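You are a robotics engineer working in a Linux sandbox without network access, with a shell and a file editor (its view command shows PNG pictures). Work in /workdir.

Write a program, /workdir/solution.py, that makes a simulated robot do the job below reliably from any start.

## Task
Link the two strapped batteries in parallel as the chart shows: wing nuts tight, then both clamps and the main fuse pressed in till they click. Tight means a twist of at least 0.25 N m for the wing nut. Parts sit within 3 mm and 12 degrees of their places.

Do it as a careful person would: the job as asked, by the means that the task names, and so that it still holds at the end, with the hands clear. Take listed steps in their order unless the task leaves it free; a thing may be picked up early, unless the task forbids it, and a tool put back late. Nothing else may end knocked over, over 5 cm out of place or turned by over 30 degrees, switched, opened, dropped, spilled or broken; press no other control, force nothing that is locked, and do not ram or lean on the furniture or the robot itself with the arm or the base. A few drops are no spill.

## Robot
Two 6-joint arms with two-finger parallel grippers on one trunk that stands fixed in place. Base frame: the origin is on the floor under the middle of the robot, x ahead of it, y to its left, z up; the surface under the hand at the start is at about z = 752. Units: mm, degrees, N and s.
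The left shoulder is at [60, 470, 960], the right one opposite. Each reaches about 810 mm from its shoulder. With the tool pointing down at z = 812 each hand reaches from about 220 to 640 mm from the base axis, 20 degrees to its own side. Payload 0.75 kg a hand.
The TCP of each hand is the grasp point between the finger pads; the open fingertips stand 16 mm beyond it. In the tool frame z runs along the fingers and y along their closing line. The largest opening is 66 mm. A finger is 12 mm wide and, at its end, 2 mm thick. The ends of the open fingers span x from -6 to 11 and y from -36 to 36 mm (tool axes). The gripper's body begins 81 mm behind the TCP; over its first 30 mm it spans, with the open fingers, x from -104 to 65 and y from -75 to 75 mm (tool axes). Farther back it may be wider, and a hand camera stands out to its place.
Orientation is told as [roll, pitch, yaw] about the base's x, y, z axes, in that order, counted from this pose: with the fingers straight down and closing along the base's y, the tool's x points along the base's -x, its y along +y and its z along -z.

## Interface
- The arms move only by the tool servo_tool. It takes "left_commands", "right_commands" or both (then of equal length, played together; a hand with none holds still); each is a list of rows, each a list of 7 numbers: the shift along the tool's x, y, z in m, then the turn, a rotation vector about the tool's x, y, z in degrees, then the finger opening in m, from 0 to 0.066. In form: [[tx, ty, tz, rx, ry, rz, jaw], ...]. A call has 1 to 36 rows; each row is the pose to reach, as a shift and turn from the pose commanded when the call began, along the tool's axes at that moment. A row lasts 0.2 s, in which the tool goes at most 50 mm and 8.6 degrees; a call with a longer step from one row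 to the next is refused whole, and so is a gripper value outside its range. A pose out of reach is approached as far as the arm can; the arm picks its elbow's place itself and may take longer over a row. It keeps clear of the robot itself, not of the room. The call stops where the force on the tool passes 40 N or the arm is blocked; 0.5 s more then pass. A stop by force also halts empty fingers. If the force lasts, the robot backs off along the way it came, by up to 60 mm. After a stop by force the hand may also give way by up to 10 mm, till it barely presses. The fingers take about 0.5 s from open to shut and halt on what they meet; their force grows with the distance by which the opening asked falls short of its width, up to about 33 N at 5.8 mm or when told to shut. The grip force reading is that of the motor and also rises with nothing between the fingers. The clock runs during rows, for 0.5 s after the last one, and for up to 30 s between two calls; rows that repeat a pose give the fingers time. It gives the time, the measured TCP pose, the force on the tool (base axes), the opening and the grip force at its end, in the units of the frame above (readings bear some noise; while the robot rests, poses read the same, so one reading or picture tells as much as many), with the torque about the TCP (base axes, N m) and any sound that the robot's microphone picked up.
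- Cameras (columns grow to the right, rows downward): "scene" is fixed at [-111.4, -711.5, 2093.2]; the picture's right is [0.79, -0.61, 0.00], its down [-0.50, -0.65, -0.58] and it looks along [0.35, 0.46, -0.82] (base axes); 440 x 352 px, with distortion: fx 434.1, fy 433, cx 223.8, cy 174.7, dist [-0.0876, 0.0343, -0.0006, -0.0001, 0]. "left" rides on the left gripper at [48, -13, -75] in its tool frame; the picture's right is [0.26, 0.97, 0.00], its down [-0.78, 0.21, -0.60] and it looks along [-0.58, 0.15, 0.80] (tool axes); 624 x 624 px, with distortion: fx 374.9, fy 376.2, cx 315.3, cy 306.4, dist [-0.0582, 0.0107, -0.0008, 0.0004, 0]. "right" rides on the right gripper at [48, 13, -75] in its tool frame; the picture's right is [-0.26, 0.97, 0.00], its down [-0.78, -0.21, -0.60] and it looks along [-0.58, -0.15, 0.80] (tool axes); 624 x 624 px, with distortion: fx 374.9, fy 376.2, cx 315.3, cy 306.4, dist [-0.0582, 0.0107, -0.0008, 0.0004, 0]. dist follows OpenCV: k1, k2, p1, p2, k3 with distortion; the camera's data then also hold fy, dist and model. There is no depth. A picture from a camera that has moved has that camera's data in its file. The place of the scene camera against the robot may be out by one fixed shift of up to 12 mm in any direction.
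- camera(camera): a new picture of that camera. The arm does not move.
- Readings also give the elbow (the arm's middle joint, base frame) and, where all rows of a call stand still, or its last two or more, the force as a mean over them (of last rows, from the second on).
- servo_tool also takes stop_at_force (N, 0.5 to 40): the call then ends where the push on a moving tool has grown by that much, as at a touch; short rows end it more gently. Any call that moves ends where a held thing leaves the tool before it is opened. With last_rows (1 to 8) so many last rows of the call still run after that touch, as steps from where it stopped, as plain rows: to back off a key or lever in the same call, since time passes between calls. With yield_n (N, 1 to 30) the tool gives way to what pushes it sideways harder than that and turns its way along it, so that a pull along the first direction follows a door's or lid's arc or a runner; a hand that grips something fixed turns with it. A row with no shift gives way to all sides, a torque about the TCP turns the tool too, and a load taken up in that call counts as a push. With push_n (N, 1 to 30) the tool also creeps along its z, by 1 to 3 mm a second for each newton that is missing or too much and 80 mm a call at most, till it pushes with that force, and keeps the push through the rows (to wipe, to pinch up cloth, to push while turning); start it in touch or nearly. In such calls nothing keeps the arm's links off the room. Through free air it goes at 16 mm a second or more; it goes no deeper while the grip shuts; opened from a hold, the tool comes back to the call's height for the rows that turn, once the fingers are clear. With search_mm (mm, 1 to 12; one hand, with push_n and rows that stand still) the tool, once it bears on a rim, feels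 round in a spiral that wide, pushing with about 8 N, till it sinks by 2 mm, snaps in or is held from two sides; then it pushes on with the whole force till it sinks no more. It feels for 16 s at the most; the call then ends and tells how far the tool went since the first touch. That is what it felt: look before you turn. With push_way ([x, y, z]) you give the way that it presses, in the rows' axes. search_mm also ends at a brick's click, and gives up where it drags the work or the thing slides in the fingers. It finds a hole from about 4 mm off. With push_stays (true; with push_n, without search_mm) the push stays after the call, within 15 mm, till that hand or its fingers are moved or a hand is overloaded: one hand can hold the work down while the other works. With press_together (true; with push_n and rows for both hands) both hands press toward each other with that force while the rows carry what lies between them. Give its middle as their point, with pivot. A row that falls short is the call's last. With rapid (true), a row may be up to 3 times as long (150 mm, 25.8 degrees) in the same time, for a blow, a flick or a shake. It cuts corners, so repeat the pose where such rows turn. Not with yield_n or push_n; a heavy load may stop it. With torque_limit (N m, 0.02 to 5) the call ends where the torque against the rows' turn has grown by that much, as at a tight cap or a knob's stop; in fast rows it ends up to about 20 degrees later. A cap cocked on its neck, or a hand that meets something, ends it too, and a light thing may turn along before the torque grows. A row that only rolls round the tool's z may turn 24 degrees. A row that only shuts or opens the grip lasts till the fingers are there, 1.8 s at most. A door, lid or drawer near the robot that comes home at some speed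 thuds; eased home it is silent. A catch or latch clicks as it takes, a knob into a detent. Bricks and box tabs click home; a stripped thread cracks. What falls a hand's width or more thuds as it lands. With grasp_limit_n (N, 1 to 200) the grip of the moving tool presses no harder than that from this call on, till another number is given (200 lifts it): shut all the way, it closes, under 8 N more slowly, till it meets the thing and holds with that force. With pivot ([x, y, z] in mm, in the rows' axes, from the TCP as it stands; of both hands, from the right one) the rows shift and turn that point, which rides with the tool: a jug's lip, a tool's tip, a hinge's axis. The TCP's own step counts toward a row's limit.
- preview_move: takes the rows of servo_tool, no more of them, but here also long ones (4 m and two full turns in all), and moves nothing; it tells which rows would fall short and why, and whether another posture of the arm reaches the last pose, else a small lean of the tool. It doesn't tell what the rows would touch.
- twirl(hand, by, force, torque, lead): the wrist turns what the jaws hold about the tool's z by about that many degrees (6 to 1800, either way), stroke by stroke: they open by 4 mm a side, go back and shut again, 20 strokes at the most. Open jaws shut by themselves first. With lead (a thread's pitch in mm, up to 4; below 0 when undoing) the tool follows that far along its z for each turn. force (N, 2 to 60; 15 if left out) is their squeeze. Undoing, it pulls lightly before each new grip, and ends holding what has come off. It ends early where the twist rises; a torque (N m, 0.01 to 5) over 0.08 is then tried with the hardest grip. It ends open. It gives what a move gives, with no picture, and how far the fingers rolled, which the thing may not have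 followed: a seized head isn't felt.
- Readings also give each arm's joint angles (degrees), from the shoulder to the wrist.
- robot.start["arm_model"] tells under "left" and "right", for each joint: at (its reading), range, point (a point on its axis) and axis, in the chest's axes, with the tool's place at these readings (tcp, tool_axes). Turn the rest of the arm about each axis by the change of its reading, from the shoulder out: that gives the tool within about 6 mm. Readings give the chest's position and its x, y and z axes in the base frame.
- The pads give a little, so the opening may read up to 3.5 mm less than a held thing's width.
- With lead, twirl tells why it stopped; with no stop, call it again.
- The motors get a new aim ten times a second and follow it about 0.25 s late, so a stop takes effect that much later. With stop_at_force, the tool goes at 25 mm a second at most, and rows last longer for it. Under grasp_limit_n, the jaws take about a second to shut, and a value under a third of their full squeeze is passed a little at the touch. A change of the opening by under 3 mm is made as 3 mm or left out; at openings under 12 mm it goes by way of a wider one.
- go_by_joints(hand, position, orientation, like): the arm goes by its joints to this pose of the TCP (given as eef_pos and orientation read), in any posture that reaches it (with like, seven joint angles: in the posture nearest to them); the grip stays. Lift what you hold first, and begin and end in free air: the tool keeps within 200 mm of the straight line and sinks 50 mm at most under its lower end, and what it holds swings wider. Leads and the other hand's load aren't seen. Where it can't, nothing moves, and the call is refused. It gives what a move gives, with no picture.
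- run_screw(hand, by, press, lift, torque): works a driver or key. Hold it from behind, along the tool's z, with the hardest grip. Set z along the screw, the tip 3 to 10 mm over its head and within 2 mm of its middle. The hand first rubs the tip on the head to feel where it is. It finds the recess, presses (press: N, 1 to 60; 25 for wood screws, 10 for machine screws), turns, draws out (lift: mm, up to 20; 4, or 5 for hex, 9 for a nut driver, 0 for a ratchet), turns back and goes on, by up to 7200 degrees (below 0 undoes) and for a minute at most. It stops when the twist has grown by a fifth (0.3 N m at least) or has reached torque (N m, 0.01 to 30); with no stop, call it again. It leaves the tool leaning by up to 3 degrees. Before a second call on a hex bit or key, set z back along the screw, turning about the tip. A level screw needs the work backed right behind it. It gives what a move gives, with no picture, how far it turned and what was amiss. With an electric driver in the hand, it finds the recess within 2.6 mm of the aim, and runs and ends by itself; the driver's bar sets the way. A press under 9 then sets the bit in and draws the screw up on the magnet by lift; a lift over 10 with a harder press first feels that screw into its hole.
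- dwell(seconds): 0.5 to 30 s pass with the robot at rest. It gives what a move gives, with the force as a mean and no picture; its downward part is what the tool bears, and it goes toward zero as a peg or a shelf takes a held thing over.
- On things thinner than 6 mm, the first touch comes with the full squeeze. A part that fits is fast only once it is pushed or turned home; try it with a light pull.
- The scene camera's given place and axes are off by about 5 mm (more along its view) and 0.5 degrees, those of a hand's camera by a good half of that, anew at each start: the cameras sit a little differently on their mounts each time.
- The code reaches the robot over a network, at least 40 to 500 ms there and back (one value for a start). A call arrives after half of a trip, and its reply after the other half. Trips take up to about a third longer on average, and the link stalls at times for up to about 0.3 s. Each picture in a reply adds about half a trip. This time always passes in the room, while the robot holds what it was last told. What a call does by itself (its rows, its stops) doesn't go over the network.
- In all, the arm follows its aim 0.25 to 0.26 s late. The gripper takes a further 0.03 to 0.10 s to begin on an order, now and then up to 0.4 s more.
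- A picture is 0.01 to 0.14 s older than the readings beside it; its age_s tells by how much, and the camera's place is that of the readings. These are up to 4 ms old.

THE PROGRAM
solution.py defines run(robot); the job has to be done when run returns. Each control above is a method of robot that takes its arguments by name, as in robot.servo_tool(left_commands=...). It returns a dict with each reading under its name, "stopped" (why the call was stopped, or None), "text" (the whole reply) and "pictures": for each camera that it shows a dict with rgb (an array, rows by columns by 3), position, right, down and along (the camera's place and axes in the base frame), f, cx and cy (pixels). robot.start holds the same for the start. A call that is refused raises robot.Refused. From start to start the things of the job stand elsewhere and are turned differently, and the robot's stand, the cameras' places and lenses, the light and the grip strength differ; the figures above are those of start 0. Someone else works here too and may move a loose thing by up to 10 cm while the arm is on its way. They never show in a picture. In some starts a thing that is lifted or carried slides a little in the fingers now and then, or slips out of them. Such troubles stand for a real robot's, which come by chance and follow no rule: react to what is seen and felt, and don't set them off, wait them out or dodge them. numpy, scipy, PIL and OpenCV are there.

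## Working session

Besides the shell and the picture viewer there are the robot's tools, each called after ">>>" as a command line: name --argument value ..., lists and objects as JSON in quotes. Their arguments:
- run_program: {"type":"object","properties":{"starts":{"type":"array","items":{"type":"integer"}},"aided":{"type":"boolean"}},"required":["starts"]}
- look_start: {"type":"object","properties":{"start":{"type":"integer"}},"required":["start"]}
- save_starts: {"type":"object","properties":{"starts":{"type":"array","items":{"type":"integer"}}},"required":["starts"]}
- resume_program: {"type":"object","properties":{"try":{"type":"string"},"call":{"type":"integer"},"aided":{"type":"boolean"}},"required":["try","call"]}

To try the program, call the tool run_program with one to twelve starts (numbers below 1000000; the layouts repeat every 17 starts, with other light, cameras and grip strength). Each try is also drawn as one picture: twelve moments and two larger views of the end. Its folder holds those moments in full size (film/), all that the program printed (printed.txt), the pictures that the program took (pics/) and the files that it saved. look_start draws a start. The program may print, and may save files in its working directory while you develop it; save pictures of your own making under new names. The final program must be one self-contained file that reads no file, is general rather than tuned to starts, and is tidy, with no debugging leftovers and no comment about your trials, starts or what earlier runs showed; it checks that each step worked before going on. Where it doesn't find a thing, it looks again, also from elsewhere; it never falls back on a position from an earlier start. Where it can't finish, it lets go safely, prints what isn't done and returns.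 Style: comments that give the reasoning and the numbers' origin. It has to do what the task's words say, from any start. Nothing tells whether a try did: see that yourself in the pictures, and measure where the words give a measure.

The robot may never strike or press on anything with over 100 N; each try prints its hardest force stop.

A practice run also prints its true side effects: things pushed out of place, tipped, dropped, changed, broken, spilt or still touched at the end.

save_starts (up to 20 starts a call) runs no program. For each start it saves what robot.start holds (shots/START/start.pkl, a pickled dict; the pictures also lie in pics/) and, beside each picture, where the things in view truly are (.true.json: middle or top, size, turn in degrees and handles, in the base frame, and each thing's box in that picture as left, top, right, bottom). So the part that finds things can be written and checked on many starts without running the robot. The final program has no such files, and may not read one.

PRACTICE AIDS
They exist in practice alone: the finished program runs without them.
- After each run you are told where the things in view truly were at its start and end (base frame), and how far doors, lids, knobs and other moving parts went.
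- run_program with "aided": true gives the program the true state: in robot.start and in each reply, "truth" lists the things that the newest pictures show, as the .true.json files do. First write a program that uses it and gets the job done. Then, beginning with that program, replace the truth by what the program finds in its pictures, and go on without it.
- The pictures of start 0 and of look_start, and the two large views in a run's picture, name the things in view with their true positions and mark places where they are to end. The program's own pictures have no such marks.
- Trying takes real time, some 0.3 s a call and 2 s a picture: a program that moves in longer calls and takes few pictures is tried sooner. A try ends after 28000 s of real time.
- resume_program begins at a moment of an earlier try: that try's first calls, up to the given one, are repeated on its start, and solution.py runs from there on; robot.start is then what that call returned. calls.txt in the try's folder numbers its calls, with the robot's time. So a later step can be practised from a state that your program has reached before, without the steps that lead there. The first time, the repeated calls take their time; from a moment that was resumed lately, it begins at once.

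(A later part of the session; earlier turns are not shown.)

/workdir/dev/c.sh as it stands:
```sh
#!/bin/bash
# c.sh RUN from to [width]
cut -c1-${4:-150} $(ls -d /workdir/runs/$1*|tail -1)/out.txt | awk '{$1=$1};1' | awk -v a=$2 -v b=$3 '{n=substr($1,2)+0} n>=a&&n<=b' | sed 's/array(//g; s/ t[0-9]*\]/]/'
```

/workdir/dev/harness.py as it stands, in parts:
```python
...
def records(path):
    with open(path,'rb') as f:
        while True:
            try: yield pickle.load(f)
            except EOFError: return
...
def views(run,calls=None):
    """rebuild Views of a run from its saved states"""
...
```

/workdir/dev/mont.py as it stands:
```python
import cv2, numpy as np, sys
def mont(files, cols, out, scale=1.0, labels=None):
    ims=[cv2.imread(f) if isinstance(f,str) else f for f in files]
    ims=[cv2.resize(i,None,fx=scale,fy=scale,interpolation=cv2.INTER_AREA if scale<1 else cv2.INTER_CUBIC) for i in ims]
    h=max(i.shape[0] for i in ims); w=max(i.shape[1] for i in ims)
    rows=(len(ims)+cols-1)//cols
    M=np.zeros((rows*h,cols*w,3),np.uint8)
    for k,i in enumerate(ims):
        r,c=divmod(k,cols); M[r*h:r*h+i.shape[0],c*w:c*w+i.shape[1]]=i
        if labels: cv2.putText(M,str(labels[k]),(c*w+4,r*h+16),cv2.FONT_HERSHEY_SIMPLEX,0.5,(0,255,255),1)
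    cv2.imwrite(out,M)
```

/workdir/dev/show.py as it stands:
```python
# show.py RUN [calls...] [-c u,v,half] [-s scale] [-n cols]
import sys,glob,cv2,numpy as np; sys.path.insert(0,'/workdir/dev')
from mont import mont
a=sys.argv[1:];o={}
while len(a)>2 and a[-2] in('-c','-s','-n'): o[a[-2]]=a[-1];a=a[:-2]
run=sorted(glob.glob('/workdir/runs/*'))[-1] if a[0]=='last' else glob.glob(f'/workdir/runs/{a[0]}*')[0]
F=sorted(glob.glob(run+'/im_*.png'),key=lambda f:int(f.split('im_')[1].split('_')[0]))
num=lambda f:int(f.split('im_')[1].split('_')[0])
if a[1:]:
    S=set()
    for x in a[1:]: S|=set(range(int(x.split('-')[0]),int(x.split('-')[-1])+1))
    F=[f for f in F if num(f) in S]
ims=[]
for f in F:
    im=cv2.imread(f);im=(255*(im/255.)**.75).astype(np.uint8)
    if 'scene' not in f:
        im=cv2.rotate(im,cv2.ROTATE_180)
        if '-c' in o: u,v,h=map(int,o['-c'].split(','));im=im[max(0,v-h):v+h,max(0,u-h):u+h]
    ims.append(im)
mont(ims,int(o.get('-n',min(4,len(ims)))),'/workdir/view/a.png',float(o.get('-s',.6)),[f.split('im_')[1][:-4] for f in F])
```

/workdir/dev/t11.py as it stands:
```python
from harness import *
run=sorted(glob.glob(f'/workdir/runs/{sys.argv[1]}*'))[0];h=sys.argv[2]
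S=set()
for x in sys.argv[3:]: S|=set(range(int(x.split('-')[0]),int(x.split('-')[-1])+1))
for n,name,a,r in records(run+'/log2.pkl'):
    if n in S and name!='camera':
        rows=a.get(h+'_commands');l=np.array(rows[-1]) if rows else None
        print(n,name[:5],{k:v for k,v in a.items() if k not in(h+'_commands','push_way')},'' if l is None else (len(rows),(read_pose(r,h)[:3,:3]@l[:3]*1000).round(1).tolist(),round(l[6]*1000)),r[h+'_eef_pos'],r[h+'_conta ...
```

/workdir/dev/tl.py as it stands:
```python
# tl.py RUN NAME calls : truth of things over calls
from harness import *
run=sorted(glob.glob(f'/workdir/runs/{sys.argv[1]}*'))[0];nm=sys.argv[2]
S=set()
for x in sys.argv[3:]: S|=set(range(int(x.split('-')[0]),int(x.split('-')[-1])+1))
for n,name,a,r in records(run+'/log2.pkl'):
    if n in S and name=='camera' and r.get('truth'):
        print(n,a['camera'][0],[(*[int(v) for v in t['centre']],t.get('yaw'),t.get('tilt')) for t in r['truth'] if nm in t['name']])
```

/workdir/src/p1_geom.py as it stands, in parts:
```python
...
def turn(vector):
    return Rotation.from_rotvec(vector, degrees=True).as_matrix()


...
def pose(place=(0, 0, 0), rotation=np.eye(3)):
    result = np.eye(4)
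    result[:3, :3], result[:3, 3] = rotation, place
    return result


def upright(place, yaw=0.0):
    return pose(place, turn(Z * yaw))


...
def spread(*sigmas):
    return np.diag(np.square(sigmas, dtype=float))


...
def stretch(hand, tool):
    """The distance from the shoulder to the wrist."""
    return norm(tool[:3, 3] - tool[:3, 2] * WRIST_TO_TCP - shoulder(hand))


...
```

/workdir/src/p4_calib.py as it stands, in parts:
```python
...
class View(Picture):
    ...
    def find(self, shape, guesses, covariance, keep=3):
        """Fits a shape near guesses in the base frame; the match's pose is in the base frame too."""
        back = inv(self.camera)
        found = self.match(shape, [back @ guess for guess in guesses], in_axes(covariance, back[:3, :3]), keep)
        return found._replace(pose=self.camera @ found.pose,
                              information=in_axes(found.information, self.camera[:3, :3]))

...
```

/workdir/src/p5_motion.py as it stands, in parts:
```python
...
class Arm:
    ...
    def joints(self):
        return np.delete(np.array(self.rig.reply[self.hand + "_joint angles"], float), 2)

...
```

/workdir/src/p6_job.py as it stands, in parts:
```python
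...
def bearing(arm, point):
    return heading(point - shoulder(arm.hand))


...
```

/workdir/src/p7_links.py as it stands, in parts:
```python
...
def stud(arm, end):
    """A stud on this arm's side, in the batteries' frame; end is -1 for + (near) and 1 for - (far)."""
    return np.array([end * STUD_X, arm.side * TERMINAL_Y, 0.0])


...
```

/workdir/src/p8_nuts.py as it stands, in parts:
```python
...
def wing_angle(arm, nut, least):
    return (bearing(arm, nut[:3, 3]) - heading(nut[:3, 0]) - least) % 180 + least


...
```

View /workdir/runs/048_start24/film.png

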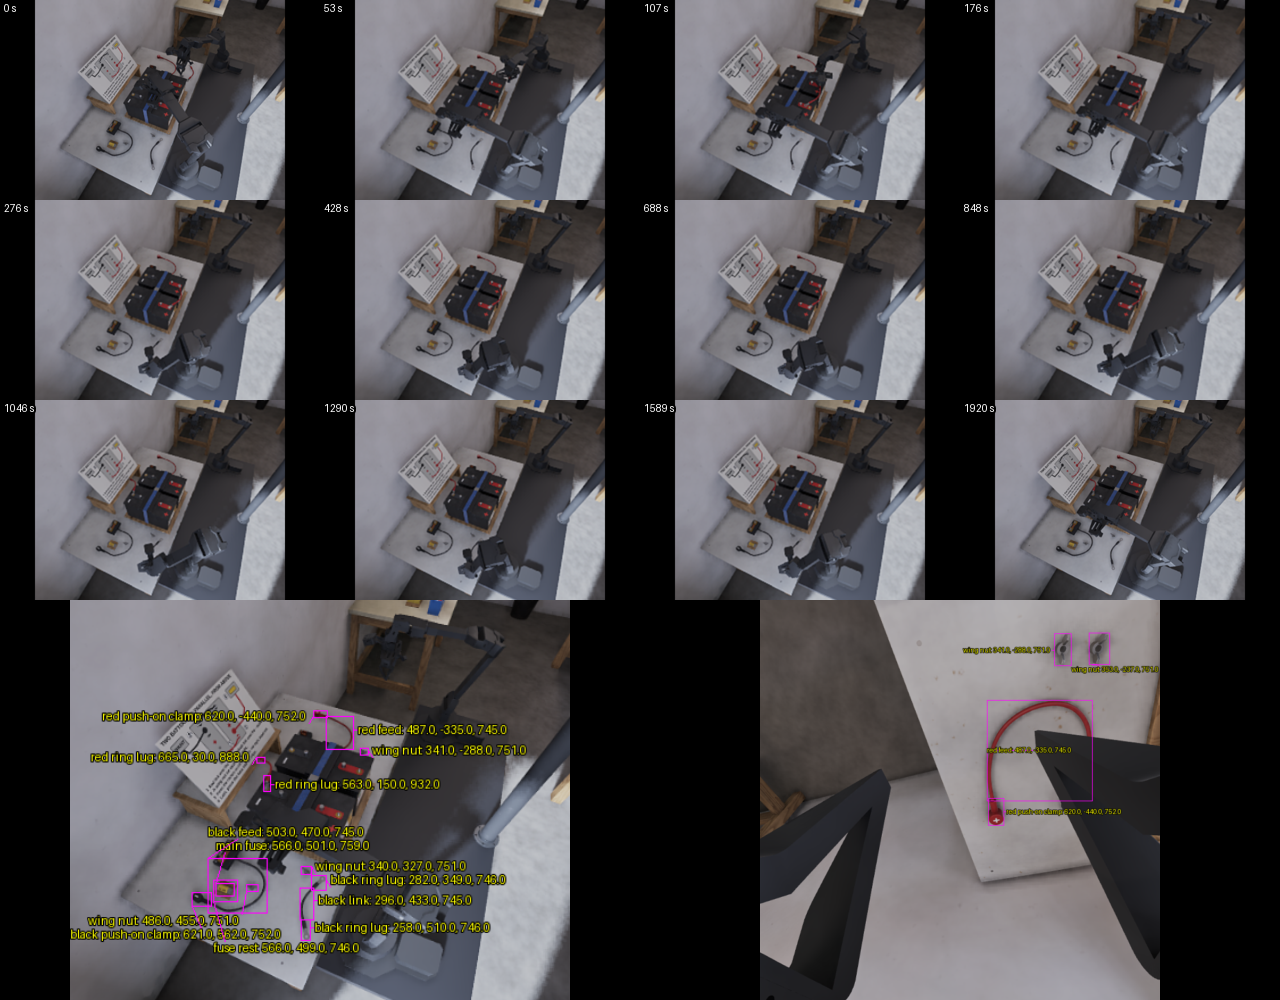

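```bash
cd /workdir; dev/c.sh 048_start22 375 500 200 | grep -v "^\[[0-9]*\] \(scan\|again\)"
```

```text
[376] lowered wing nut {'search_mm': 5} [ 0.5 0.12 10.24] [ 0.44 -0.44 -0.21] [-0.2 0. 0.3]
[376] engage from a 74.92
[380] not risen [-0.07 0.91 -7.07 -0.65 -0.09 0.63] [-0.2 0.5 -3.5]
[384] nut 0.86 156 [-1.54 -0.1 1.8 ] h 11.03 a 105.18 true (104, 944.0, 0)
[386] fork [ 0.01 -0.18 -0.31 -0.02 0.16 -0.44]
[437] < servo_tool stopped in row 6 (right hand): the torque grew by the amount asked; the commanded pose is now the measured one
[437] stopped 12 [62.9 29.3 69.1 0.5 81.4 -5.1] [-0.03 0.04 -0.05] 25.9
[439] tight False [62.7 29.4 68.9 0.3 81.2 32.9] [-0.1 -0.05 0.38] [ 2.7 1.6 -0.4] 27.5
[446] nut on 0.76 143.29 3.04 154.35 (153, 937.0, 0)
[446] Trouble with the nut on the right + stud: the wing nut did not run down tight.
[449] == the nut on the right + stud
[452] nut on 0.77 144.92 2.94 154.4 (153, 937.0, 0)
[455] nut 0.8 150 [ 0.2 -0. 0.45] h 3.79 a 153.97 true (153, 937.0, 0)
[459] fork [ 0.32 0.27 1.49 -0.04 -0.07 -0.14]
[466] < servo_tool stopped in row 3 (right hand): the held thing left the tool; the commanded pose is now the measured one
[466] stopped 1 [ 62.8 28.9 69.8 1.1 82.2 -42.2] [-0.02 0.02 -0.01] 26.4
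[468] tight False [62.6 28.9 69.9 1.1 82.2 -2.9] [-0.02 0.02 0.01] [-0.1 0.6 0.4] 27.1
[475] nut on 0.75 141.97 3.06 154.17 (153, 937.0, 0)
[475] Trouble with the nut on the right + stud: the wing nut did not run down tight.
[478] == the nut on the right + stud
[481] nut on 0.77 145.69 3.25 154.03 (153, 937.0, 0)
[484] nut 0.83 156 [0.11 0.14 0.49] h 4.03 a 154.08 true (153, 937.0, 0)
[488] fork [ 0.76 0.25 0.11 -0.33 -0.36 -0.04]
[495] < servo_tool stopped in row 3 (right hand): the held thing left the tool; the commanded pose is now the measured one
[495] stopped 1 [ 63.2 28.8 69.6 0.3 82.5 -43.2] [0.04 0.04 0.05] 25.9
[497] tight False [63. 28.9 69.7 0.5 82.6 -3.7] [ 0.02 -0.05 0.06] [-0.9 -1.5 -1.1] 25.9
```

```bash
cd /workdir; python - <<'E'
import sys;sys.path.insert(0,'dev')
from harness import *
def show(run,h,a,b):
    run=glob.glob(f'runs/{run}*')[0]
    for n,name,arg,r in records(run+'/log2.pkl'):
        if a<=n<=b and name=='servo_tool':
            c=arg[h+'_commands'];o={k:v for k,v in arg.items() if 'commands' not in k}
            print(n,len(c),np.round(c[-1][3:6],0),round(c[-1][6]*1000),o,'J6',r[h+'_joint angles'][-1],'open',r[h+'_gripper_width'],'T',r[h+'_ft_torque'],(r['stopped'] or '')[:50])
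show('048_start22','right',433,441);show('048_start22','right',459,469)
E
grep -h "tight \|stopped [0-9]" runs/04[678]*/out.txt | cut -c1-130 | sed 's/  */ /g'
```

```text
433 9 [   0.    0. -154.] 26 {'torque_limit': 0.35} J6 105.9 open 26.0 T [0.01, -0.08, 0.05] 
434 1 [ 0. -0. -0.] 48 {} J6 105.9 open 47.9 T [-0.01, -0.02, -0.02] 
435 9 [  0.  -0. 154.] 48 {} J6 -99.1 open 47.9 T [0.01, 0.01, -0.02] 
436 1 [ 0. -0.  0.] 26 {} J6 -99.7 open 25.9 T [-0.04, 0.01, -0.02] 
437 9 [   0.    0. -154.] 26 {'torque_limit': 0.35} J6 -5.1 open 25.9 T [-0.03, 0.04, -0.05] stopped in row 6 (right hand): the torque grew by 
438 2 [ -0.  -0. -35.] 26 {} J6 -40.4 open 25.9 T [0.04, 0.01, -0.04] 
439 16 [-0. -0. 75.] 26 {'torque_limit': 0.5} J6 32.9 open 27.5 T [-0.1, -0.05, 0.38] 
440 1 [ -0.  -0. -15.] 26 {} J6 19.8 open 25.9 T [0.07, 0.02, -0.02] 
441 1 [-0. -0. -0.] 48 {} J6 19.4 open 47.5 T [-0.13, -0.09, -0.02] 
459 1 [-0. -0. -0.] 48 {} J6 3.0 open 47.9 T [-0.06, 0.01, -0.01] 
460 1 [0. 0. 4.] 48 {} J6 6.7 open 47.9 T [-0.08, 0.02, 0.05] 
461 1 [ 0.  0. -0.] 26 {} J6 7.1 open 25.9 T [-0.05, 0.06, 0.05] 
462 5 [ 0.  0. 99.] 26 {'torque_limit': 0.35} J6 105.4 open 25.4 T [-0.07, -0.04, 0.13] 
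463 1 [ 0. -0.  0.] 48 {} J6 106.0 open 48.4 T [0.0, 0.0, 0.03] 
464 9 [ -0.  -0. 154.] 48 {} J6 -98.9 open 48.4 T [-0.05, 0.03, 0.0] 
465 1 [ 0. -0.  0.] 26 {} J6 -99.2 open 36.4 T [-0.13, -0.03, -0.16] 
466 9 [   0.    0. -154.] 26 {'torque_limit': 0.35} J6 -42.2 open 26.4 T [-0.02, 0.02, -0.01] stopped in row 3 (right hand): the held thing left
467 2 [ -0.  -0. -35.] 26 {} J6 -76.8 open 26.9 T [0.05, -0.02, -0.33] 
468 16 [ 0. -0. 75.] 26 {'torque_limit': 0.5} J6 -2.9 open 27.1 T [-0.02, 0.02, 0.01] 
469 1 [ -0.  -0. -15.] 26 {} J6 -16.9 open 27.1 T [-0.01, 0.04, -0.05] 
[501 t752] stopped 12 [ 60.5 39.2 51.2 0.8 82.2 -25.5] [-0.06 0.01 -0.02] 25.8
[503 t756] tight stopped in row 13 (right hand): the torque grew by the amount asked; the commanded pose is now the measured one [
[813 t1222] stopped 12 [ 43.7 7.7 100.3 -4.5 74.8 1.3] [ 0.04 0.06 -0.01] 25.5
[815 t1226] tight stopped in row 13 (left hand): the torque grew by the amount asked; the commanded pose is now the measured one [
[515 t736] stopped 12 [ 44.3 10.3 97.5 5.4 72.8 -18.1] [-0.02 -0.05 -0.01] 24.2
[517 t740] tight True [44.4 10.3 97.5 5.4 72.1 4.2] [-0.07 0.09 0.28] [ 0.3 1.6 -3.9] 28.5
[765 t1106] stopped 12 [58.4 37.3 53.7 -0.5 89.6 18.1] [-0.02 0.01 -0.06] 25.6
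[767 t1110] tight True [58.3 37.3 53.7 -0.4 89.4 -0.2] [ 0.01 -0.06 -0.02] [-0.3 1.6 -0.3] 25.6
[600 t966] stopped 10 [ 47.1 11.6 96.8 -1.5 72.3 -39.9] [-0.06 -0.04 0.01] 25.9
[602 t970] tight True [ 47.1 11.6 96.8 -1.8 72.1 -22.3] [-0.11 0.03 -0.01] [0.9 0.1 1.8] 26.3
[958 t1562] stopped 12 [58. 36.5 55.1 1.3 87.5 19.8] [ 0.04 0.05 -0.07] 25.6
[960 t1566] tight True [58. 36.5 55.1 1.5 87.3 2.4] [-0.04 0. -0.04] [-1.2 0.1 -0.4] 25.6
[462 t840] stopped 12 [55.2 26.3 73.5 -1.7 80.5 -9.5] [-0.06 0.02 -0.03] 25.9
[464 t844] tight True [55.2 26.3 73.4 -1.8 80.5 5.9] [ 0. -0.01 -0.03] [-0.5 0.4 0.3] 26.5
[712 t1325] stopped 9 [ 50. 18.4 85.5 5.3 75.9 -21.3] [ 0.01 0.04 -0.04] 24.2
[714 t1329] tight True [ 49.9 18.4 85.5 5.2 75.6 -32.3] [-0.03 -0.04 -0.01] [-1.6 1.6 -1. ] 23.9
[684 t948] stopped 12 [ 51.8 40.5 48.1 3.6 90.2 -22.2] [-0.06 -0.02 -0.03] 23.6
[686 t954] tight False [52. 40.5 48.4 3.6 91.8 16.4] [ 0.08 -0.04 0.33] [ -9.8 -13.6 -0.5] 29.2
[709 t982] stopped 0 [52. 40. 49.1 3.5 89.3 -2.7] [-0.06 0.01 -0.02] 26.4
[711 t986] tight True [52. 40. 49.6 3.4 89.1 14.3] [ 0.02 -0.06 0.06] [-0.8 -0.5 0.9] 27.6
[1129 t1612] stopped 12 [ 43.7 18.5 86.5 -1.5 77.1 -22.8] [ 0.1 -0.01 -0.03] 26.4
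[1131 t1618] tight False [ 42.6 18.3 86.8 -2.1 78.2 -61.4] [-0.17 -0.13 0.21] [-6.9 10.5 6.1] 24.8
[1169 t1666] stopped 0 [ 43.9 18.5 86. -2.4 77.4 -21.6] [-0.06 -0.04 -0.21] 25.8
[1171 t1672] tight False [ 43. 18.4 86.2 -2.9 77.8 -59.7] [-0.01 -0.15 0.2 ] [-4.5 9.8 6.3] 24.0
[1193 t1698] stopped 0 [ 43.7 18.2 86.9 -2.4 76.1 -27.1] [-0.07 -0.02 -0.09] 26.6
[1195 t1703] tight False [ 42.6 17.9 87.2 -3. 76.4 -65.7] [-0.16 -0.09 0.22] [-3.4 10. 6. ] 25.2
[437 t614] stopped 12 [62.9 29.3 69.1 0.5 81.4 -5.1] [-0.03 0.04 -0.05] 25.9
[439 t619] tight False [62.7 29.4 68.9 0.3 81.2 32.9] [-0.1 -0.05 0.38] [ 2.7 1.6 -0.4] 27.5
[466 t653] stopped 1 [ 62.8 28.9 69.8 1.1 82.2 -42.2] [-0.02 0.02 -0.01] 26.4
[468 t658] tight False [62.6 28.9 69.9 1.1 82.2 -2.9] [-0.02 0.02 0.01] [-0.1 0.6 0.4] 27.1
[495 t691] stopped 1 [ 63.2 28.8 69.6 0.3 82.5 -43.2] [0.04 0.04 0.05] 25.9
[497 t696] tight False [63. 28.9 69.7 0.5 82.6 -3.7] [ 0.02 -0.05 0.06] [-0.9 -1.5 -1.1] 25.9
[520 t723] stopped 0 [62.7 28.6 69.4 -0.5 83.3 40.6] [-0.12 0.13 0.01] 26.4
[522 t729] tight False [63.7 28.5 69.6 0.5 83.6 79.5] [-0.14 0.01 0.13] [-4.6 -1.8 3.3] 25.1
[420 t669] stopped 12 [ 62.6 29.6 67.8 0.3 83.5 -22.7] [-0.07 -0.02 -0.03] 24.5
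[422 t673] tight True [ 62.8 29.6 67.8 0.1 83.3 -12.7] [-0.07 0.02 0.07] [0.1 2.3 2. ] 25.7
[502 t740] stopped 12 [ 61.8 40.3 49.9 -2.6 82.3 -24.3] [ 0.08 -0.04 -0.02] 24.4
[504 t744] tight True [ 61.9 40.3 50.2 -2.7 81.6 -14.5] [ 0.03 -0.01 -0.02] [-0.8 0.9 -0.1] 26.0
[779 t1169] stopped 12 [ 43.8 5.8 103.7 -3. 69.2 19.4] [ 0.04 0.08 -0.03] 25.6
[781 t1173] tight True [ 43.8 5.8 103.7 -2.9 69.3 8.3] [-0.07 0. -0.05] [-0.9 0.7 -0.3] 25.6
```

```bash
cd /workdir; dev/c.sh 048_start21 225 600 150 | grep -v "^\[[0-9]*\] \(scan\|again\|take\|at grasp\)" | head -70
```

```text
[251] lowered wing nut {} [1.6 1.8 9.69] [ 0.43 -0.3 -0.09] [-3.6 -3.4 8.9]
[251] engage from a 75.24
[255] not risen [ -2.08 4.11 -20.65 -0.99 0.96 0.39] [ 8.4 6.3 -0.8]
[259] nut 0.72 131 [-1.33 -0.6 -1.32] h 8.23 a 105.6 true (107, 944.0, 0)
[269] poke poke 0.98 20.16 125.8
[269] wrench [-15, 15] a 125.8 from -5.0 to 25.0
[275] shut 3.2 [-0.94 2.08 0.61 0.12 -0.01 0.17] [-4.3 -3.7 1.4] [-0.16 0.09 0. ]
[276] swung 4.8 [ 0.42 -1.78 1.51 -1.06 -0.52 0.67] [ 4.4 3.4 -1.4] [-0.45 -0.16 0.06]
[281] gain 79.54
[299] poke poke 0.47 136.16 141.34
[299] wrench [-15, 15] a 141.34 from -5.0 to 25.0
[305] shut 14.4 [-1.76 0.52 -3.97 -0.25 0.09 0.29] [14. 6.9 -0.3] [-0.06 0. 0.04]
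[306] swung 14.4 [-0.45 -1.66 -3.76 -0.68 0.17 0.37] [ 4. 2.4 -0.8] [-0.16 -0.19 0.05]
[311] gain 47.78
[324] poke poke 7.31 241.07 114.05
[324] wrench [-15, 15] a 114.05 from -5.95 to 24.05
[330] shut 3.2 [-0.48 1.96 -0.69 0.8 -0.3 0.55] [3.9 4.3 1.3] [ 0.02 0.01 -0.02]
[331] swung 4.8 [ 1.09 -0.61 0.6 -1.22 -0.39 0.45] [ 3.9 2.3 -1.2] [-0.54 -0.12 0.01]
[336] gain 88.15
[341] sweep sweep 7.73 248.8 29.92
[345] nut on 0.66 109.51 8.45 30.43 (32, 943.0, 0)
[345] Trouble with the nut on the right - stud: the wing nut did not run down tight.
[348] == the nut on the right - stud
[351] nut on 0.68 114.37 8.52 30.68 (32, 943.0, 0)
[354] nut 0.7 118 [ 0.98 0.73 -0.55] h 6.9 a 30.52 true (32, 943.0, 0)
[355] not risen [-0.3 -0.44 -6.23 -0.23 0.45 -0.13] [ 8.4 6.3 -0.1]
[368] poke poke 5.95 88.13 118.69
[368] wrench [-15, 15] a 118.69 from -5.0 to 25.0
[374] shut 3.2 [-0.74 1.45 1.27 0.28 -0.12 0.25] [-0.6 0. 2. ] [-0.14 0.19 -0.04]
[375] swung 4.6 [ 0.92 -1.49 2.27 -0.99 -0.82 0.65] [6.1 4.4 1.9] [-0.45 -0.1 0.11]
[380] gain 84.88
[385] sweep sweep 3.08 91.21 26.64
[389] nut on 0.71 118.91 7.64 26.89 (28, 942.0, 0)
[389] Trouble with the nut on the right - stud: the wing nut did not run down tight.
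[392] == the nut on the right - stud
[395] nut on 0.72 118.62 8.04 26.56 (28, 942.0, 0)
[398] nut 0.73 121 [ 0.38 0.13 -0.61] h 6.49 a 26.44 true (28, 942.0, 0)
[411] poke poke 7.99 101.17 127.61
[411] wrench [-15, 15] a 127.61 from -5.0 to 25.0
[417] shut 3.2 [-0.88 1.74 -0.33 0.39 -0.16 0.28] [1.7 2.3 2.9] [-0.07 0.05 -0.04]
[418] swung 4.8 [ 0.87 -0.57 0.61 -0.99 -0.82 0.79] [10.1 6.1 1.7] [-0.57 0. 0.02]
[423] gain 74.82
[436] poke poke 6.8 213.16 134.42
[436] wrench [-15, 15] a 134.42 from -5.0 to 25.0
[442] shut 3.2 [-0.47 1.91 0.11 0.49 -0.83 -0.49] [-2.2 -0.6 0.1] [ 0.15 -0.16 -0.02]
[443] swung 4.8 [ 1.24 -0.46 0.8 -1.12 -0.82 0.82] [ 4.9 3.6 -0.1] [-0.44 -0.22 0.08]
[448] gain 68.26
[461] poke poke 6.23 324.6 134.13
[461] wrench [-15, 15] a 134.13 from -5.0 to 25.0
[467] shut 3.2 [-0.23 2.15 4.34 0.59 -0.43 -0.09] [-2.8 -1.5 0.5] [-0.12 0.01 0.04]
[468] swung 4.0 [ 1.58 -1.18 4.94 -0.94 -0.71 0.82] [0.5 0.8 2.7] [-0.39 -0.1 0.14]
[473] gain 69.81
[486] poke poke 2.44 426.93 126.27
[486] wrench [-15, 15] a 126.27 from -5.0 to 25.0
[492] shut 3.2 [-0.05 1.89 -0.08 0.34 -0.28 0.63] [3.5 3.3 0.7] [ 0.08 -0.05 0.02]
[493] swung 5.0 [ 1.13 -1.65 0.89 -0.99 -0.72 0.62] [10.7 6.6 0.4] [-0.5 -0.22 0.09]
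[498] gain 79.64
[511] poke poke 5.55 533.11 132.1
[511] wrench [-15, 15] a 132.1 from -5.0 to 25.0
[516] shut 3.2 [-0.39 2.25 0.01 0.43 -1.02 -0.6 ] [3.3 1.2 4.3] [-0.11 0.15 0.09]
[517] swung 4.8 [ 1.22 -1.33 0.9 -0.92 -0.72 0.5 ] [9.7 8.2 0.6] [-0.57 -0.12 0.06]
[522] gain 73.87
[535] poke poke 2.32 636.37 129.22
[535] wrench [-15, 15] a 129.22 from -5.0 to 25.0
[541] shut 3.2 [-0.84 2.02 -0.08 0.53 -0.52 -0.37] [3.4 2.4 1.5] [-0.18 0.15 0.08]
[542] swung 4.8 [ 0.65 -0.76 0.94 -1.3 -0.72 0.79] [8.5 7. 0.5] [-0.55 -0.11 0.04]
[547] gain 72.45
[560] poke poke 3.31 746.1 131.39
[560] wrench [-15, 15] a 131.39 from -5.0 to 25.0
[566] shut 3.2 [-0.64 1.98 -0.07 0.33 -0.45 0.43] [3.3 4.2 5.4] [-0.17 0.09 0.04]
```

```bash
cd /workdir; python dev/t11.py 048_start21 right 399 400 401 402 403 404 405 406 407 408 409 410 411; grep -n "calibrated\|fingers" runs/048_start21/out.txt | cut -c1-200; ls runs/048_start21/im_4[01]*; python dev/show.py 048_start21 398 403 411 423 -s 2 -c 290,330,100 -n 4 2>&1 | tail -3
```

```text
399 servo {} (1, [-5.3, -3.4, 10.7], 66) [625.9, -60.5, 975.0] [9.1, 6.1, 1.5] 65.6 
400 servo {} (4, [26.8, -0.3, -33.6], 36) [643.2, -50.2, 967.1] [-10.8, -5.7, 3.1] 36.0 
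401 servo {} (18, [-7.2, -8.3, -2.1], 36) [641.0, -65.3, 952.6] [-7.7, -5.6, -1.3] 35.6 
402 dwell {'seconds': 0.5}  [641.2, -65.2, 953.3] [-7.2, -5.4, -0.8] 35.6 
404 servo {'stop_at_force': 22} (6, [23.4, 6.0, -4.4], 36) [654.6, -44.4, 949.5] [-3.9, -0.2, 1.1] 36.0 
405 dwell {'seconds': 0.5}  [654.8, -44.6, 949.5] [-3.5, 0.3, 0.9] 36.0 
407 servo {} (5, [-40.3, -1.9, 39.3], 36) [627.8, -62.3, 973.6] [8.9, 5.6, 0.6] 35.6 
408 servo {} (4, [17.6, -3.9, -31.6], 36) [641.3, -64.7, 955.7] [-7.8, -5.1, -1.5] 35.6 
409 servo {'stop_at_force': 22} (6, [22.5, 5.3, -6.1], 36) [655.7, -46.7, 952.6] [-5.9, -1.4, 0.5] 36.0 
410 dwell {'seconds': 0.5}  [655.7, -46.7, 952.6] [-5.5, -1.3, 0.8] 36.0 
2:[4 t5] fingers 0.84
4:[20 t26] calibrated left 4 [-0.04 -0.57  0.01  2.12  1.98 -0.05] [-0.23  0.13  3.08 -0.16  0.18  0.26] [509.93  63.91 920.9 ]
5:[24 t31] fingers 0.88
7:[40 t52] calibrated right 4 [ 1.61  0.53 -0.03 -3.97 -0.81  1.69] [ 0.82  3.15 -1.94  0.14  0.16 -0.18] [519.39  70.23 918.56]
runs/048_start21/im_403_right.png
runs/048_start21/im_406_right.png
runs/048_start21/im_411_right.png
```

View /workdir/view/a.png

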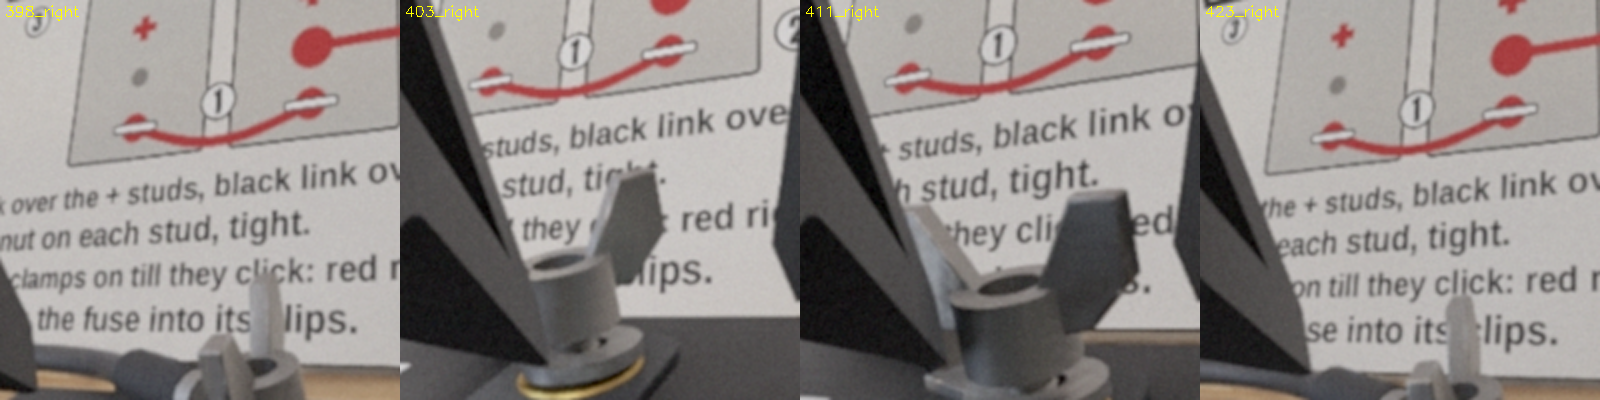

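```bash
cd /workdir; cat > dev/t15.py <<'E'
from harness import *
run,h,a,b=sys.argv[1],sys.argv[2],int(sys.argv[3]),int(sys.argv[4])
ims=[]
for v in views(run,set(range(a,b+1))):
    arm=getattr(v.job.rig,h);place=at(v.job.bank,stud(arm,1))
    fit=v.find(NUT.shape,[upright(place+Z*z,y) for y in range(0,180,15) for z in(3,9)],spread(2,2,2,1,1,5),1)
    c=fit.pose[:3,3];R=turn(Z*bearing(arm,c))
    cor=at(v.tool,STROKE_CORNER+Y*v.opening/2);aim=at(arm.aim,STROKE_CORNER+Y*v.opening/2)
    t=min([t for t in v.truth if t['name']=='wing nut'],key=lambda t:norm(np.array(t['centre'])-c))
    print(v.n,round(fit.share,2),'corner',(cor-c)@R,'aim',(aim-c)@R,'nut-true',(c+Z*11.4-t['centre'])@R,'a',round(wing_angle(arm,fit.pose,0)),'stretch',round(stretch(h,v.tool)),round(stretch(h,arm.read)),round(stretch(h,arm.commanded)),v.joints[1:3])
E
python dev/t15.py 048_start21 right 259 272;  python dev/t15.py 048_start21 right 398 411; echo; python dev/t15.py 048_start8 right 275 300
```

```text
259 0.72 corner [-22.32  23.11  48.87] aim [-22.53  23.6   41.31] nut-true [ 3.01  1.19 -5.81] a 106 stretch 588 589 590 [48.18 39.06]
264 0.72 corner [1.42 9.62 4.  ] aim [13.45 -3.36 13.13] nut-true [ 3.8   1.78 -5.94] a 125 stretch 604 604 606 [61.5 21.5]
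269 0.73 corner [ 0.85 11.73 13.26] aim [14.34 -2.65 13.08] nut-true [ 3.58  1.66 -5.99] a 126 stretch 604 604 606 [61.08 20.71]
398 0.73 corner [-25.76  33.63  38.87] aim [-23.8   32.85  40.33] nut-true [ 1.92  1.83 -5.26] a 27 stretch 583 584 586 [47.19 42.72]
403 0.69 corner [-20.46   6.13  14.32] aim [-20.35  11.21  17.33] nut-true [ 2.99  1.85 -5.88] a 80 stretch 584 584 586 [49.83 42.43]
406 0.74 corner [ 1.78 13.97 10.45] aim [13.15 -2.64 13.34] nut-true [ 3.75  1.73 -6.14] a 123 stretch 605 606 606 [63.49 16.64]
411 0.76 corner [ 1.27 11.64 13.41] aim [14.36 -3.03 13.04] nut-true [ 3.87  1.84 -6.24] a 128 stretch 605 606 606 [63.01 17.11]

275 0.69 corner [12.34  9.54 15.55] aim [14.42 -2.75 12.89] nut-true [-2.94  4.64  1.97] a 148 stretch 605 605 606 [62.13 18.93]
278 0.77 corner [-19.99  10.88  19.1 ] aim [-20.48  12.03  17.93] nut-true [-2.25  4.04  1.02] a 71 stretch 574 574 575 [46.38 48.86]
281 0.74 corner [11.87  8.08 14.19] aim [14.06 -2.73 13.09] nut-true [-2.6   4.45  1.09] a 152 stretch 604 604 605 [61.19 21.27]
284 0.69 corner [-20.48  10.14  14.9 ] aim [-19.76  11.64  17.64] nut-true [-2.76  4.24  0.46] a 56 stretch 573 573 575 [46.39 49.6 ]
287 0.74 corner [11.95 10.17 15.26] aim [13.78 -2.79 13.1 ] nut-true [-2.45  4.66  1.4 ] a 145 stretch 603 604 605 [60.79 22.11]
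290 0.69 corner [-21.48  11.92  16.82] aim [-20.36  12.16  17.61] nut-true [-2.07  3.92  0.83] a 56 stretch 572 573 575 [46.24 49.7 ]
293 0.74 corner [15.57 -2.17 19.67] aim [13.65 -3.09 13.42] nut-true [-2.    4.58  0.55] a 63 stretch 604 605 605 [61.88 19.86]
```

```bash
cd /workdir; dev/c.sh 048_start23 640 773 210 | cut -c1-210 | head -40; python dev/tl.py 048_start23 "wing nut" 660 700 737 744 | head
```

```text
[643] < servo_tool stopped in row 6 (left hand): the force on the tool changed by as much as was asked; the commanded pose now lies on the row's line, as far along as the tool got
[648] < servo_tool stopped in row 6 (left hand): the force on the tool changed by as much as was asked; the commanded pose now lies on the row's line, as far along as the tool got
[650] poke poke -0.44 2108.29 86.51
[650] wrench [-27, 27] a 86.51 from -27.0 to 3.0
[655] shut 33.7 [ 0.69 0.53 -0.2 0.13 -0.21 0.01] [ 4.2 -2.7 0.5] [-0.09 0.04 0.06]
[656] < servo_tool left hand out of reach, approached as far as the arm can: row 15 (row 15: the arm can't take that pose from this posture; short by 3.0 mm and 3.0 degrees)
[656] swung 34.2 [0. 0. 0. 0. 0. 0.] [ 5.5 -5.1 -3.7] [ 0.2 -0.07 0.67]
[661] gain 23.95
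[664] < servo_tool stopped in row 6 (left hand): the force on the tool changed by as much as was asked; the commanded pose now lies on the row's line, as far along as the tool got
[666] poke poke 0.65 2108.94 111.15
[670] near 0.49 29 [-0.91 0.66 -1.19]
[670] nut on 0.79 147.58 2.63 111.2 (111, 937.0, 0)
[671] == the nut on the left + stud
[674] scan wing nut [(0.25, [261., 278.])), (0.19, [328., 765.])), (0.18, [192., 553.]))]
[677] scan wing nut [(0.44, [551., 259.])), (0.43, [479., 258.])), (0.12, [424., 259.]))]
[680] again wing nut 0.36 51 [-0.2 -0.2 -8.7 0.2 1. -6.4]
[683] again wing nut 0.34 37 [ 5.1 -2.4 -10.3 -0.5 -0.5 1.7]
[686] scan wing nut [(0.29, [246., 281.])), (0.29, [195., 617.])), (0.2, [327., 842.]))]
[689] scan wing nut [(0.27, [551., 262.])), (0.2, [590., 515.])), (0.15, [608., 264.]))]
[692] scan wing nut [(0.45, [549., 256.])), (-0.03, [535., 388.])), (-0.04, [453., 454.]))]
[695] again wing nut 0.26 30 [-2.2 -0.4 2.2 0.2 0.1 -0.9]
[698] scan wing nut [(0.36, [198., 241.])), (0.21, [248., 279.])), (0.15, [411., 254.]))]
[701] scan wing nut [(0.23, [195., 556.])), (0.22, [326., 773.])), (0.19, [252., 279.]))]
[704] scan wing nut [(0.45, [552., 259.])), (0.32, [479., 258.])), (0.1, [438., 258.]))]
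[707] again wing nut 0.32 51 [ 1. 0.9 -9.8 -0.3 -0.4 -3.9]
[710] scan wing nut [(0.42, [330., 858.])), (0.28, [329., 835.])), (0.19, [326., 811.]))]
[713] scan wing nut [(0.37, [551., 265.])), (0.29, [610., 258.])), (0.15, [504., 435.]))]
[716] scan wing nut [(0.41, [551., 257.])), (0.04, [583., 518.])), (-0.03, [537., 387.]))]
[719] scan wing nut [(0.49, [417., 252.])), (0.34, [198., 241.])), (0.16, [167., 649.]))]
[722] scan fallen nut [(0.43, [540., 509.])), (0.37, [589., 525.])), (0.37, [303., 671.]))]
[725] again fallen nut 0.39 48 [ 5.5 3.7 -2.5 0.4 0.3 4. ]
[728] scan fallen nut [(0.49, [441., 265.])), (0.45, [427., 266.])), (0.37, [544., 253.]))]
[731] scan fallen nut [(0.35, [484., 415.])), (0.35, [519., 608.])), (0.33, [490., 421.]))]
[734] scan fallen nut [(0.54, [555., 465.])), (0.53, [555., 464.])), (0.43, [606., 521.]))]
[737] again fallen nut 0.33 57 [-2.4 -5.7 -7.8 0.2 -0.6 6.2]
[738] < servo_tool left hand out of reach, approached as far as the arm can: row 14 (row 14: joint 6 at its end (1 is at the shoulder); short by 11.0 mm and 9.0 degrees)
[740] again fallen nut 0.32 41 [ 7.8 -1.5 1. 1. 0.2 10.8]
[741] < servo_tool left hand out of reach, approached as far as the arm can: row 1 (row 1: joint 6 at its end (1 is at the shoulder); short by 6.0 mm and 7.0 degrees)
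[743] again fallen nut 0.35 46 [ 6.7 3.5 -0.7 0.8 0.6 -2.2]
[746] scan fallen nut [(0.41, [484., 415.])), (0.32, [580., 477.])), (0.31, [563., 478.]))]
737 l [(285, -30, 937, 127.0, 0), (555, -30, 937, -63.0, 0)]
```

```bash
cd /workdir; dev/c.sh 048_start15 150 190 170 | cut -c1-170 | head -30; python dev/tl.py 048_start15 "black ring lug" 150 155 160 165 170 173 178 184| head -12;  ls runs/048_start15/im_1[5-8]* | sed 's/.*im_//' | tr '\n' ' '
```

```text
[151] second -4.3 0.55 64.4 [-16.41 2.58 0.33 -1.4 2.25 -4.17]
[155] take 0.69 80.27 [ 1.22 0.51 -0.35 -0.54 0.83 -0.34]
[158] at grasp [ 0.02 -0.75 -2. 0.45 0.16 0.04] [ 36.5 57. 34.4 11.3 40.1 -24.7] [-2.1 -2.1 1. ]
[162] held 0.83 66 [ 0.17 -1.4 -0.86 3.73 1.77 -6.2 ] 11.0
[165] ring [-17.64 -0.55 22.31] [12.33 -7.16 0.35] [ 30.4 53.8 45.4 62. 32.9 -70.8] 579.67
[172] near 0.49 35 [-0.55 -0.74 -1.38]
[172] ring [ 0.26 0.2 10.47] [13.49 -7.49 -0.12] [ 29.5 59.5 37.4 61.2 34. -68.3] 590.81
[174] < servo_tool heard: thud, thud
[175] not risen [ 0.03 -1.39 -7.05 -0.18 0.36 -0.36] [ 8.7 4.6 -0.7]
[176] not risen [-0.12 -1.52 -6.48 -0.26 0.91 -0.22] [-0.3 -0.7 -2.9]
[179] ring left 0.43 32.02 [-0.48 1.41 -0.4 ]
[183] second -4.3 0.44 51.5 [ 5.2 -5.49 11.61 6.58 2.12 -16.74]
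[186] second -20 0.47 55.38 [ 32.58 -15.54 12.64 0.49 3.84 -6.36]
[189] second 8 0.39 45.35 [ 51.75 -18.71 4.56 -4.34 0.05 18.96]
[189] Trouble with the black link: the free black lug was not picked up.
155 r [(663, 150, 929, -71.0, 3), (636, -10, 929, 52.0, 3)]
165 r [(659, 151, 943, -74.0, 18), (646, -14, 955, 62.0, 14)]
151_right.png 155_right.png 162_right.png 165_right.png 172_right.png 179_right.png 183_left.png 186_left.png 189_left.png 
```

```bash
cd /workdir; python dev/show.py 048_start23 674 677 686 689 -s 0.7 -n 4; cp view/a.png view/b.png; python dev/show.py 048_start15 162 165 172 179 183 186 -s 0.55 -n 6; python - <<'E'
import sys;sys.path.insert(0,'dev')
from harness import *
for n,name,a,r in records('runs/048_start23/log2.pkl'):
    t=[(np.round(t['centre']).tolist(),t.get('tilt')) for t in r.get('truth') or [] if t['name']=='wing nut' and t['centre'][1]>250]
    if t and name in('camera','start') and (n<30 or 500<n<560 or 670<n<700): print(n,t)
for n,name,a,r in records('runs/048_start15/log2.pkl'):
    t=[(np.round(t['centre']).tolist(),t.get('yaw'),t.get('tilt')) for t in r.get('truth') or [] if t['name']=='black ring lug']
    if t and name in('camera','start') and (140<n<200): print(n,t)
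E
```

```text
0 [([352.0, 398.0, 751.0], 0)]
4 [([352.0, 398.0, 751.0], 0), ([495.0, 429.0, 751.0], 0)]
7 [([352.0, 398.0, 751.0], 0)]
11 [([495.0, 429.0, 751.0], 0)]
17 [([495.0, 429.0, 751.0], 0)]
23 [([352.0, 398.0, 751.0], 0), ([495.0, 429.0, 751.0], 0)]
27 [([352.0, 398.0, 751.0], 0), ([495.0, 429.0, 751.0], 0)]
674 [([495.0, 429.0, 751.0], 0)]
677 [([495.0, 429.0, 751.0], 0)]
686 [([495.0, 429.0, 751.0], 0)]
689 [([495.0, 429.0, 751.0], 0)]
692 [([495.0, 429.0, 751.0], 0)]
698 [([495.0, 429.0, 751.0], 0)]
142 [([661.0, 152.0, 938.0], -71.0, 5), ([636.0, -9.0, 932.0], 53.0, 7)]
147 [([663.0, 150.0, 929.0], -71.0, 3), ([636.0, -10.0, 929.0], 52.0, 3)]
151 [([663.0, 150.0, 929.0], -71.0, 3), ([636.0, -10.0, 929.0], 52.0, 3)]
155 [([663.0, 150.0, 929.0], -71.0, 3), ([636.0, -10.0, 929.0], 52.0, 3)]
162 [([662.0, 150.0, 933.0], -71.0, 6), ([637.0, -11.0, 951.0], 53.0, 8)]
165 [([659.0, 151.0, 943.0], -74.0, 18), ([646.0, -14.0, 955.0], 62.0, 14)]
172 [([673.0, 146.0, 939.0], -67.0, 20), ([664.0, -15.0, 944.0], 60.0, 15)]
179 [([792.0, 120.0, 746.0], -129.0, 180), ([760.0, -41.0, 746.0], 107.0, 180)]
183 [([792.0, 120.0, 746.0], -129.0, 180), ([760.0, -41.0, 746.0], 107.0, 180)]
186 [([792.0, 120.0, 746.0], -129.0, 180), ([760.0, -41.0, 746.0], 107.0, 180)]
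189 [([792.0, 120.0, 746.0], -129.0, 180), ([760.0, -41.0, 746.0], 107.0, 180)]
195 [([792.0, 120.0, 746.0], -129.0, 180), ([760.0, -41.0, 746.0], 107.0, 180)]
198 [([792.0, 120.0, 746.0], -129.0, 180), ([760.0, -41.0, 746.0], 107.0, 180)]
```

View /workdir/view/b.png

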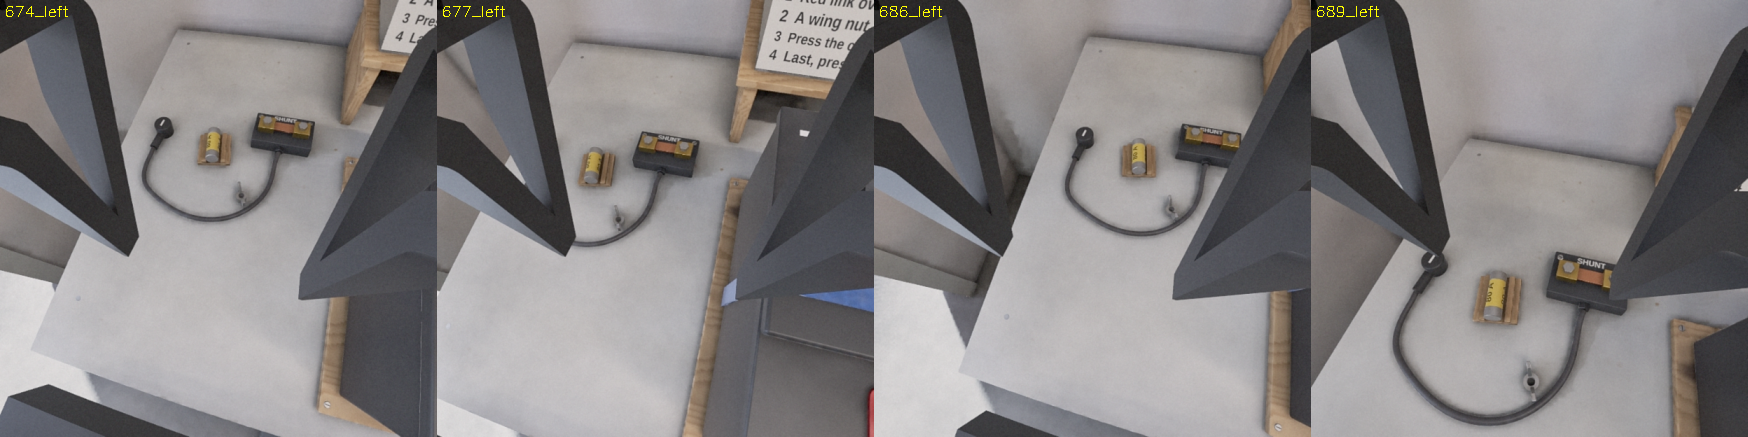

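View /workdir/view/a.png

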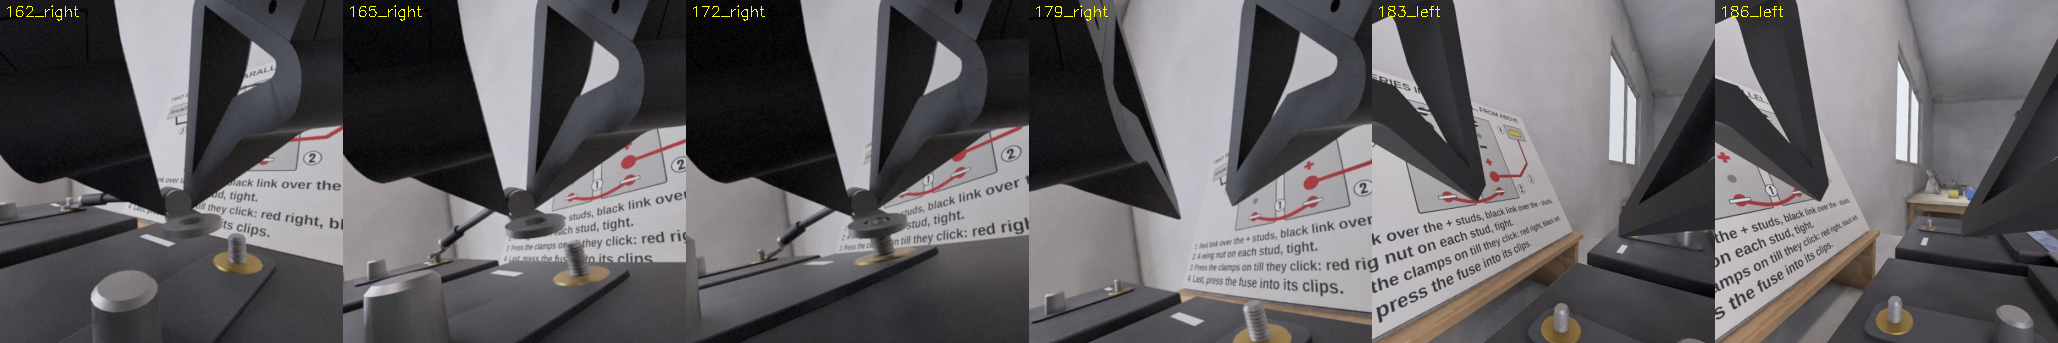

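```bash
cd /workdir; dev/c.sh 048_start18 765 805 150 | grep -v "scan\|again"; python dev/t11.py 048_start18 left 778 779 780 781 782 783 784 785 786 787 788 789 790 791 792 793; ls runs/048_start18/im_{77,78,79,80}* | sed 's/.*im_//' | tr '\n' ' '; python dev/tl.py 048_start18 "black push-on clamp" 777 783 786 794 800
```

```text
[768] take 0.88 80.88 [ 0.04 0.1 -0.39 -0.26 -0.45 0.08]
[769] at grasp [-0.81 0.95 0.42 -0.15 -0.01 -0.1 ] [-4.3 47.5 76.4 -7.5 33.3 24.4] [-4.5 -1.1 0.7]
[777] held 0.84 67 [ -3.92 0.03 2.89 0.64 -10.9 -1.16] 30.7
[777] near 0.47 58 [-0.75 1.56 -0.5 ]
[783] lowered black clamp {} [-0.23 -0.2 3.26] [-1.15 -1.37 -0.94] [ 7.4 -3. 4.9]
[784] press 16 [-0.1 0.19 -0.98] [ 6. -2.2 14.9] [543.64 124.85 952.59] 30.7
[785] < servo_tool heard: snap
[785] press 23 [-0.1 0.19 -0.98] [ 8.6 -4.5 22.1] [544.12 125.17 950.51] 30.7
[788] not risen [ 8.45 -3.8 -21.05 -0. -0.26 1.05] [ 32.2 -21.1 -5.7]
[789] < servo_tool heard: pop
[790] not risen [ 3.25 2.28 -6.31 0.48 0.07 0.56] [13.8 -3.7 0.2]
[794] seated black clamp 0.69 [ -0.53 -0.17 6.01 -3.64 -19.04 6.48]
[794] Trouble with the black clamp: the black clamp was not seen on its post.
[797] == the black clamp
[800] left at black clamp 0.64 59.7 [ -2.64 0.98 9.78 -4.31 -20.51 7.1 ]
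[801] == the fuse
778 servo {} (2, [-1.6, 3.3, -4.6], 0) [545.5, 123.4, 977.5] [-6.1, 4.5, -2.8] 30.7 
779 servo {} (1, [-2.3, -1.5, -1.6], 0) [545.4, 123.3, 971.0] [4.7, -1.7, 0.7] 30.7 
780 servo {} (1, [-1.1, 0.9, 14.5], 0) [544.4, 123.6, 976.9] [6.9, -3.0, -0.6] 30.7 
781 servo {'push_n': 8} (10, [0.0, 0.0, 0.0], 0) [544.1, 123.8, 959.5] [7.2, -2.9, 6.4] 30.7 
782 dwell {'seconds': 0.5}  [544.1, 123.8, 959.6] [7.4, -3.0, 4.9] 30.7 
784 servo {'push_n': 16} (10, [0.0, 0.0, -0.0], 0) [543.3, 124.3, 958.5] [6.0, -2.2, 14.9] 30.7 
785 servo {'push_n': 23} (10, [0.0, -0.0, 0.0], 0) [544.2, 124.8, 956.5] [8.6, -4.5, 22.1] 30.7 
786 servo {'push_n': 1} (10, [-0.0, -0.0, 0.0], 0) [544.6, 123.9, 956.2] [-3.7, 2.4, 3.3] 30.7 
787 servo {} (1, [0.0, 0.0, 0.0], 45) [540.6, 124.4, 947.0] [-1.4, 1.6, 0.3] 44.7 
788 servo {} (3, [-19.2, 4.8, 20.9], 45) [537.0, 128.2, 950.9] [32.2, -21.1, -5.7] 43.0 
789 servo {} (3, [6.8, -3.4, -9.8], 39) [534.1, 134.5, 960.1] [-5.1, 5.8, -0.4] 39.2 
790 servo {} (3, [-10.5, -3.0, 21.3], 39) [531.5, 134.1, 965.6] [13.8, -3.7, 0.2] 39.8 
791 servo {} (1, [12.3, 4.3, -11.3], 36) [534.0, 132.5, 968.4] [-6.9, 5.3, -2.8] 35.8 
792 servo {} (1, [-11.4, -5.2, 13.3], 36) [532.4, 133.3, 969.1] [14.4, -4.4, -0.5] 36.7 
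793 dwell {'seconds': 0.5}  [532.0, 133.4, 969.3] [12.0, -3.3, 0.3] 36.5 
773_left.png 777_left.png 783_left.png 794_left.png 800_left.png 804_right.png 807_right.png 777 l [(547, 129, 958, -89.0, 12)]
783 l [(545, 134, 936, -91.0, 3)]
794 l [(539, 134, 941, -83.0, 22)]
800 l [(539, 134, 941, -83.0, 25)]
```

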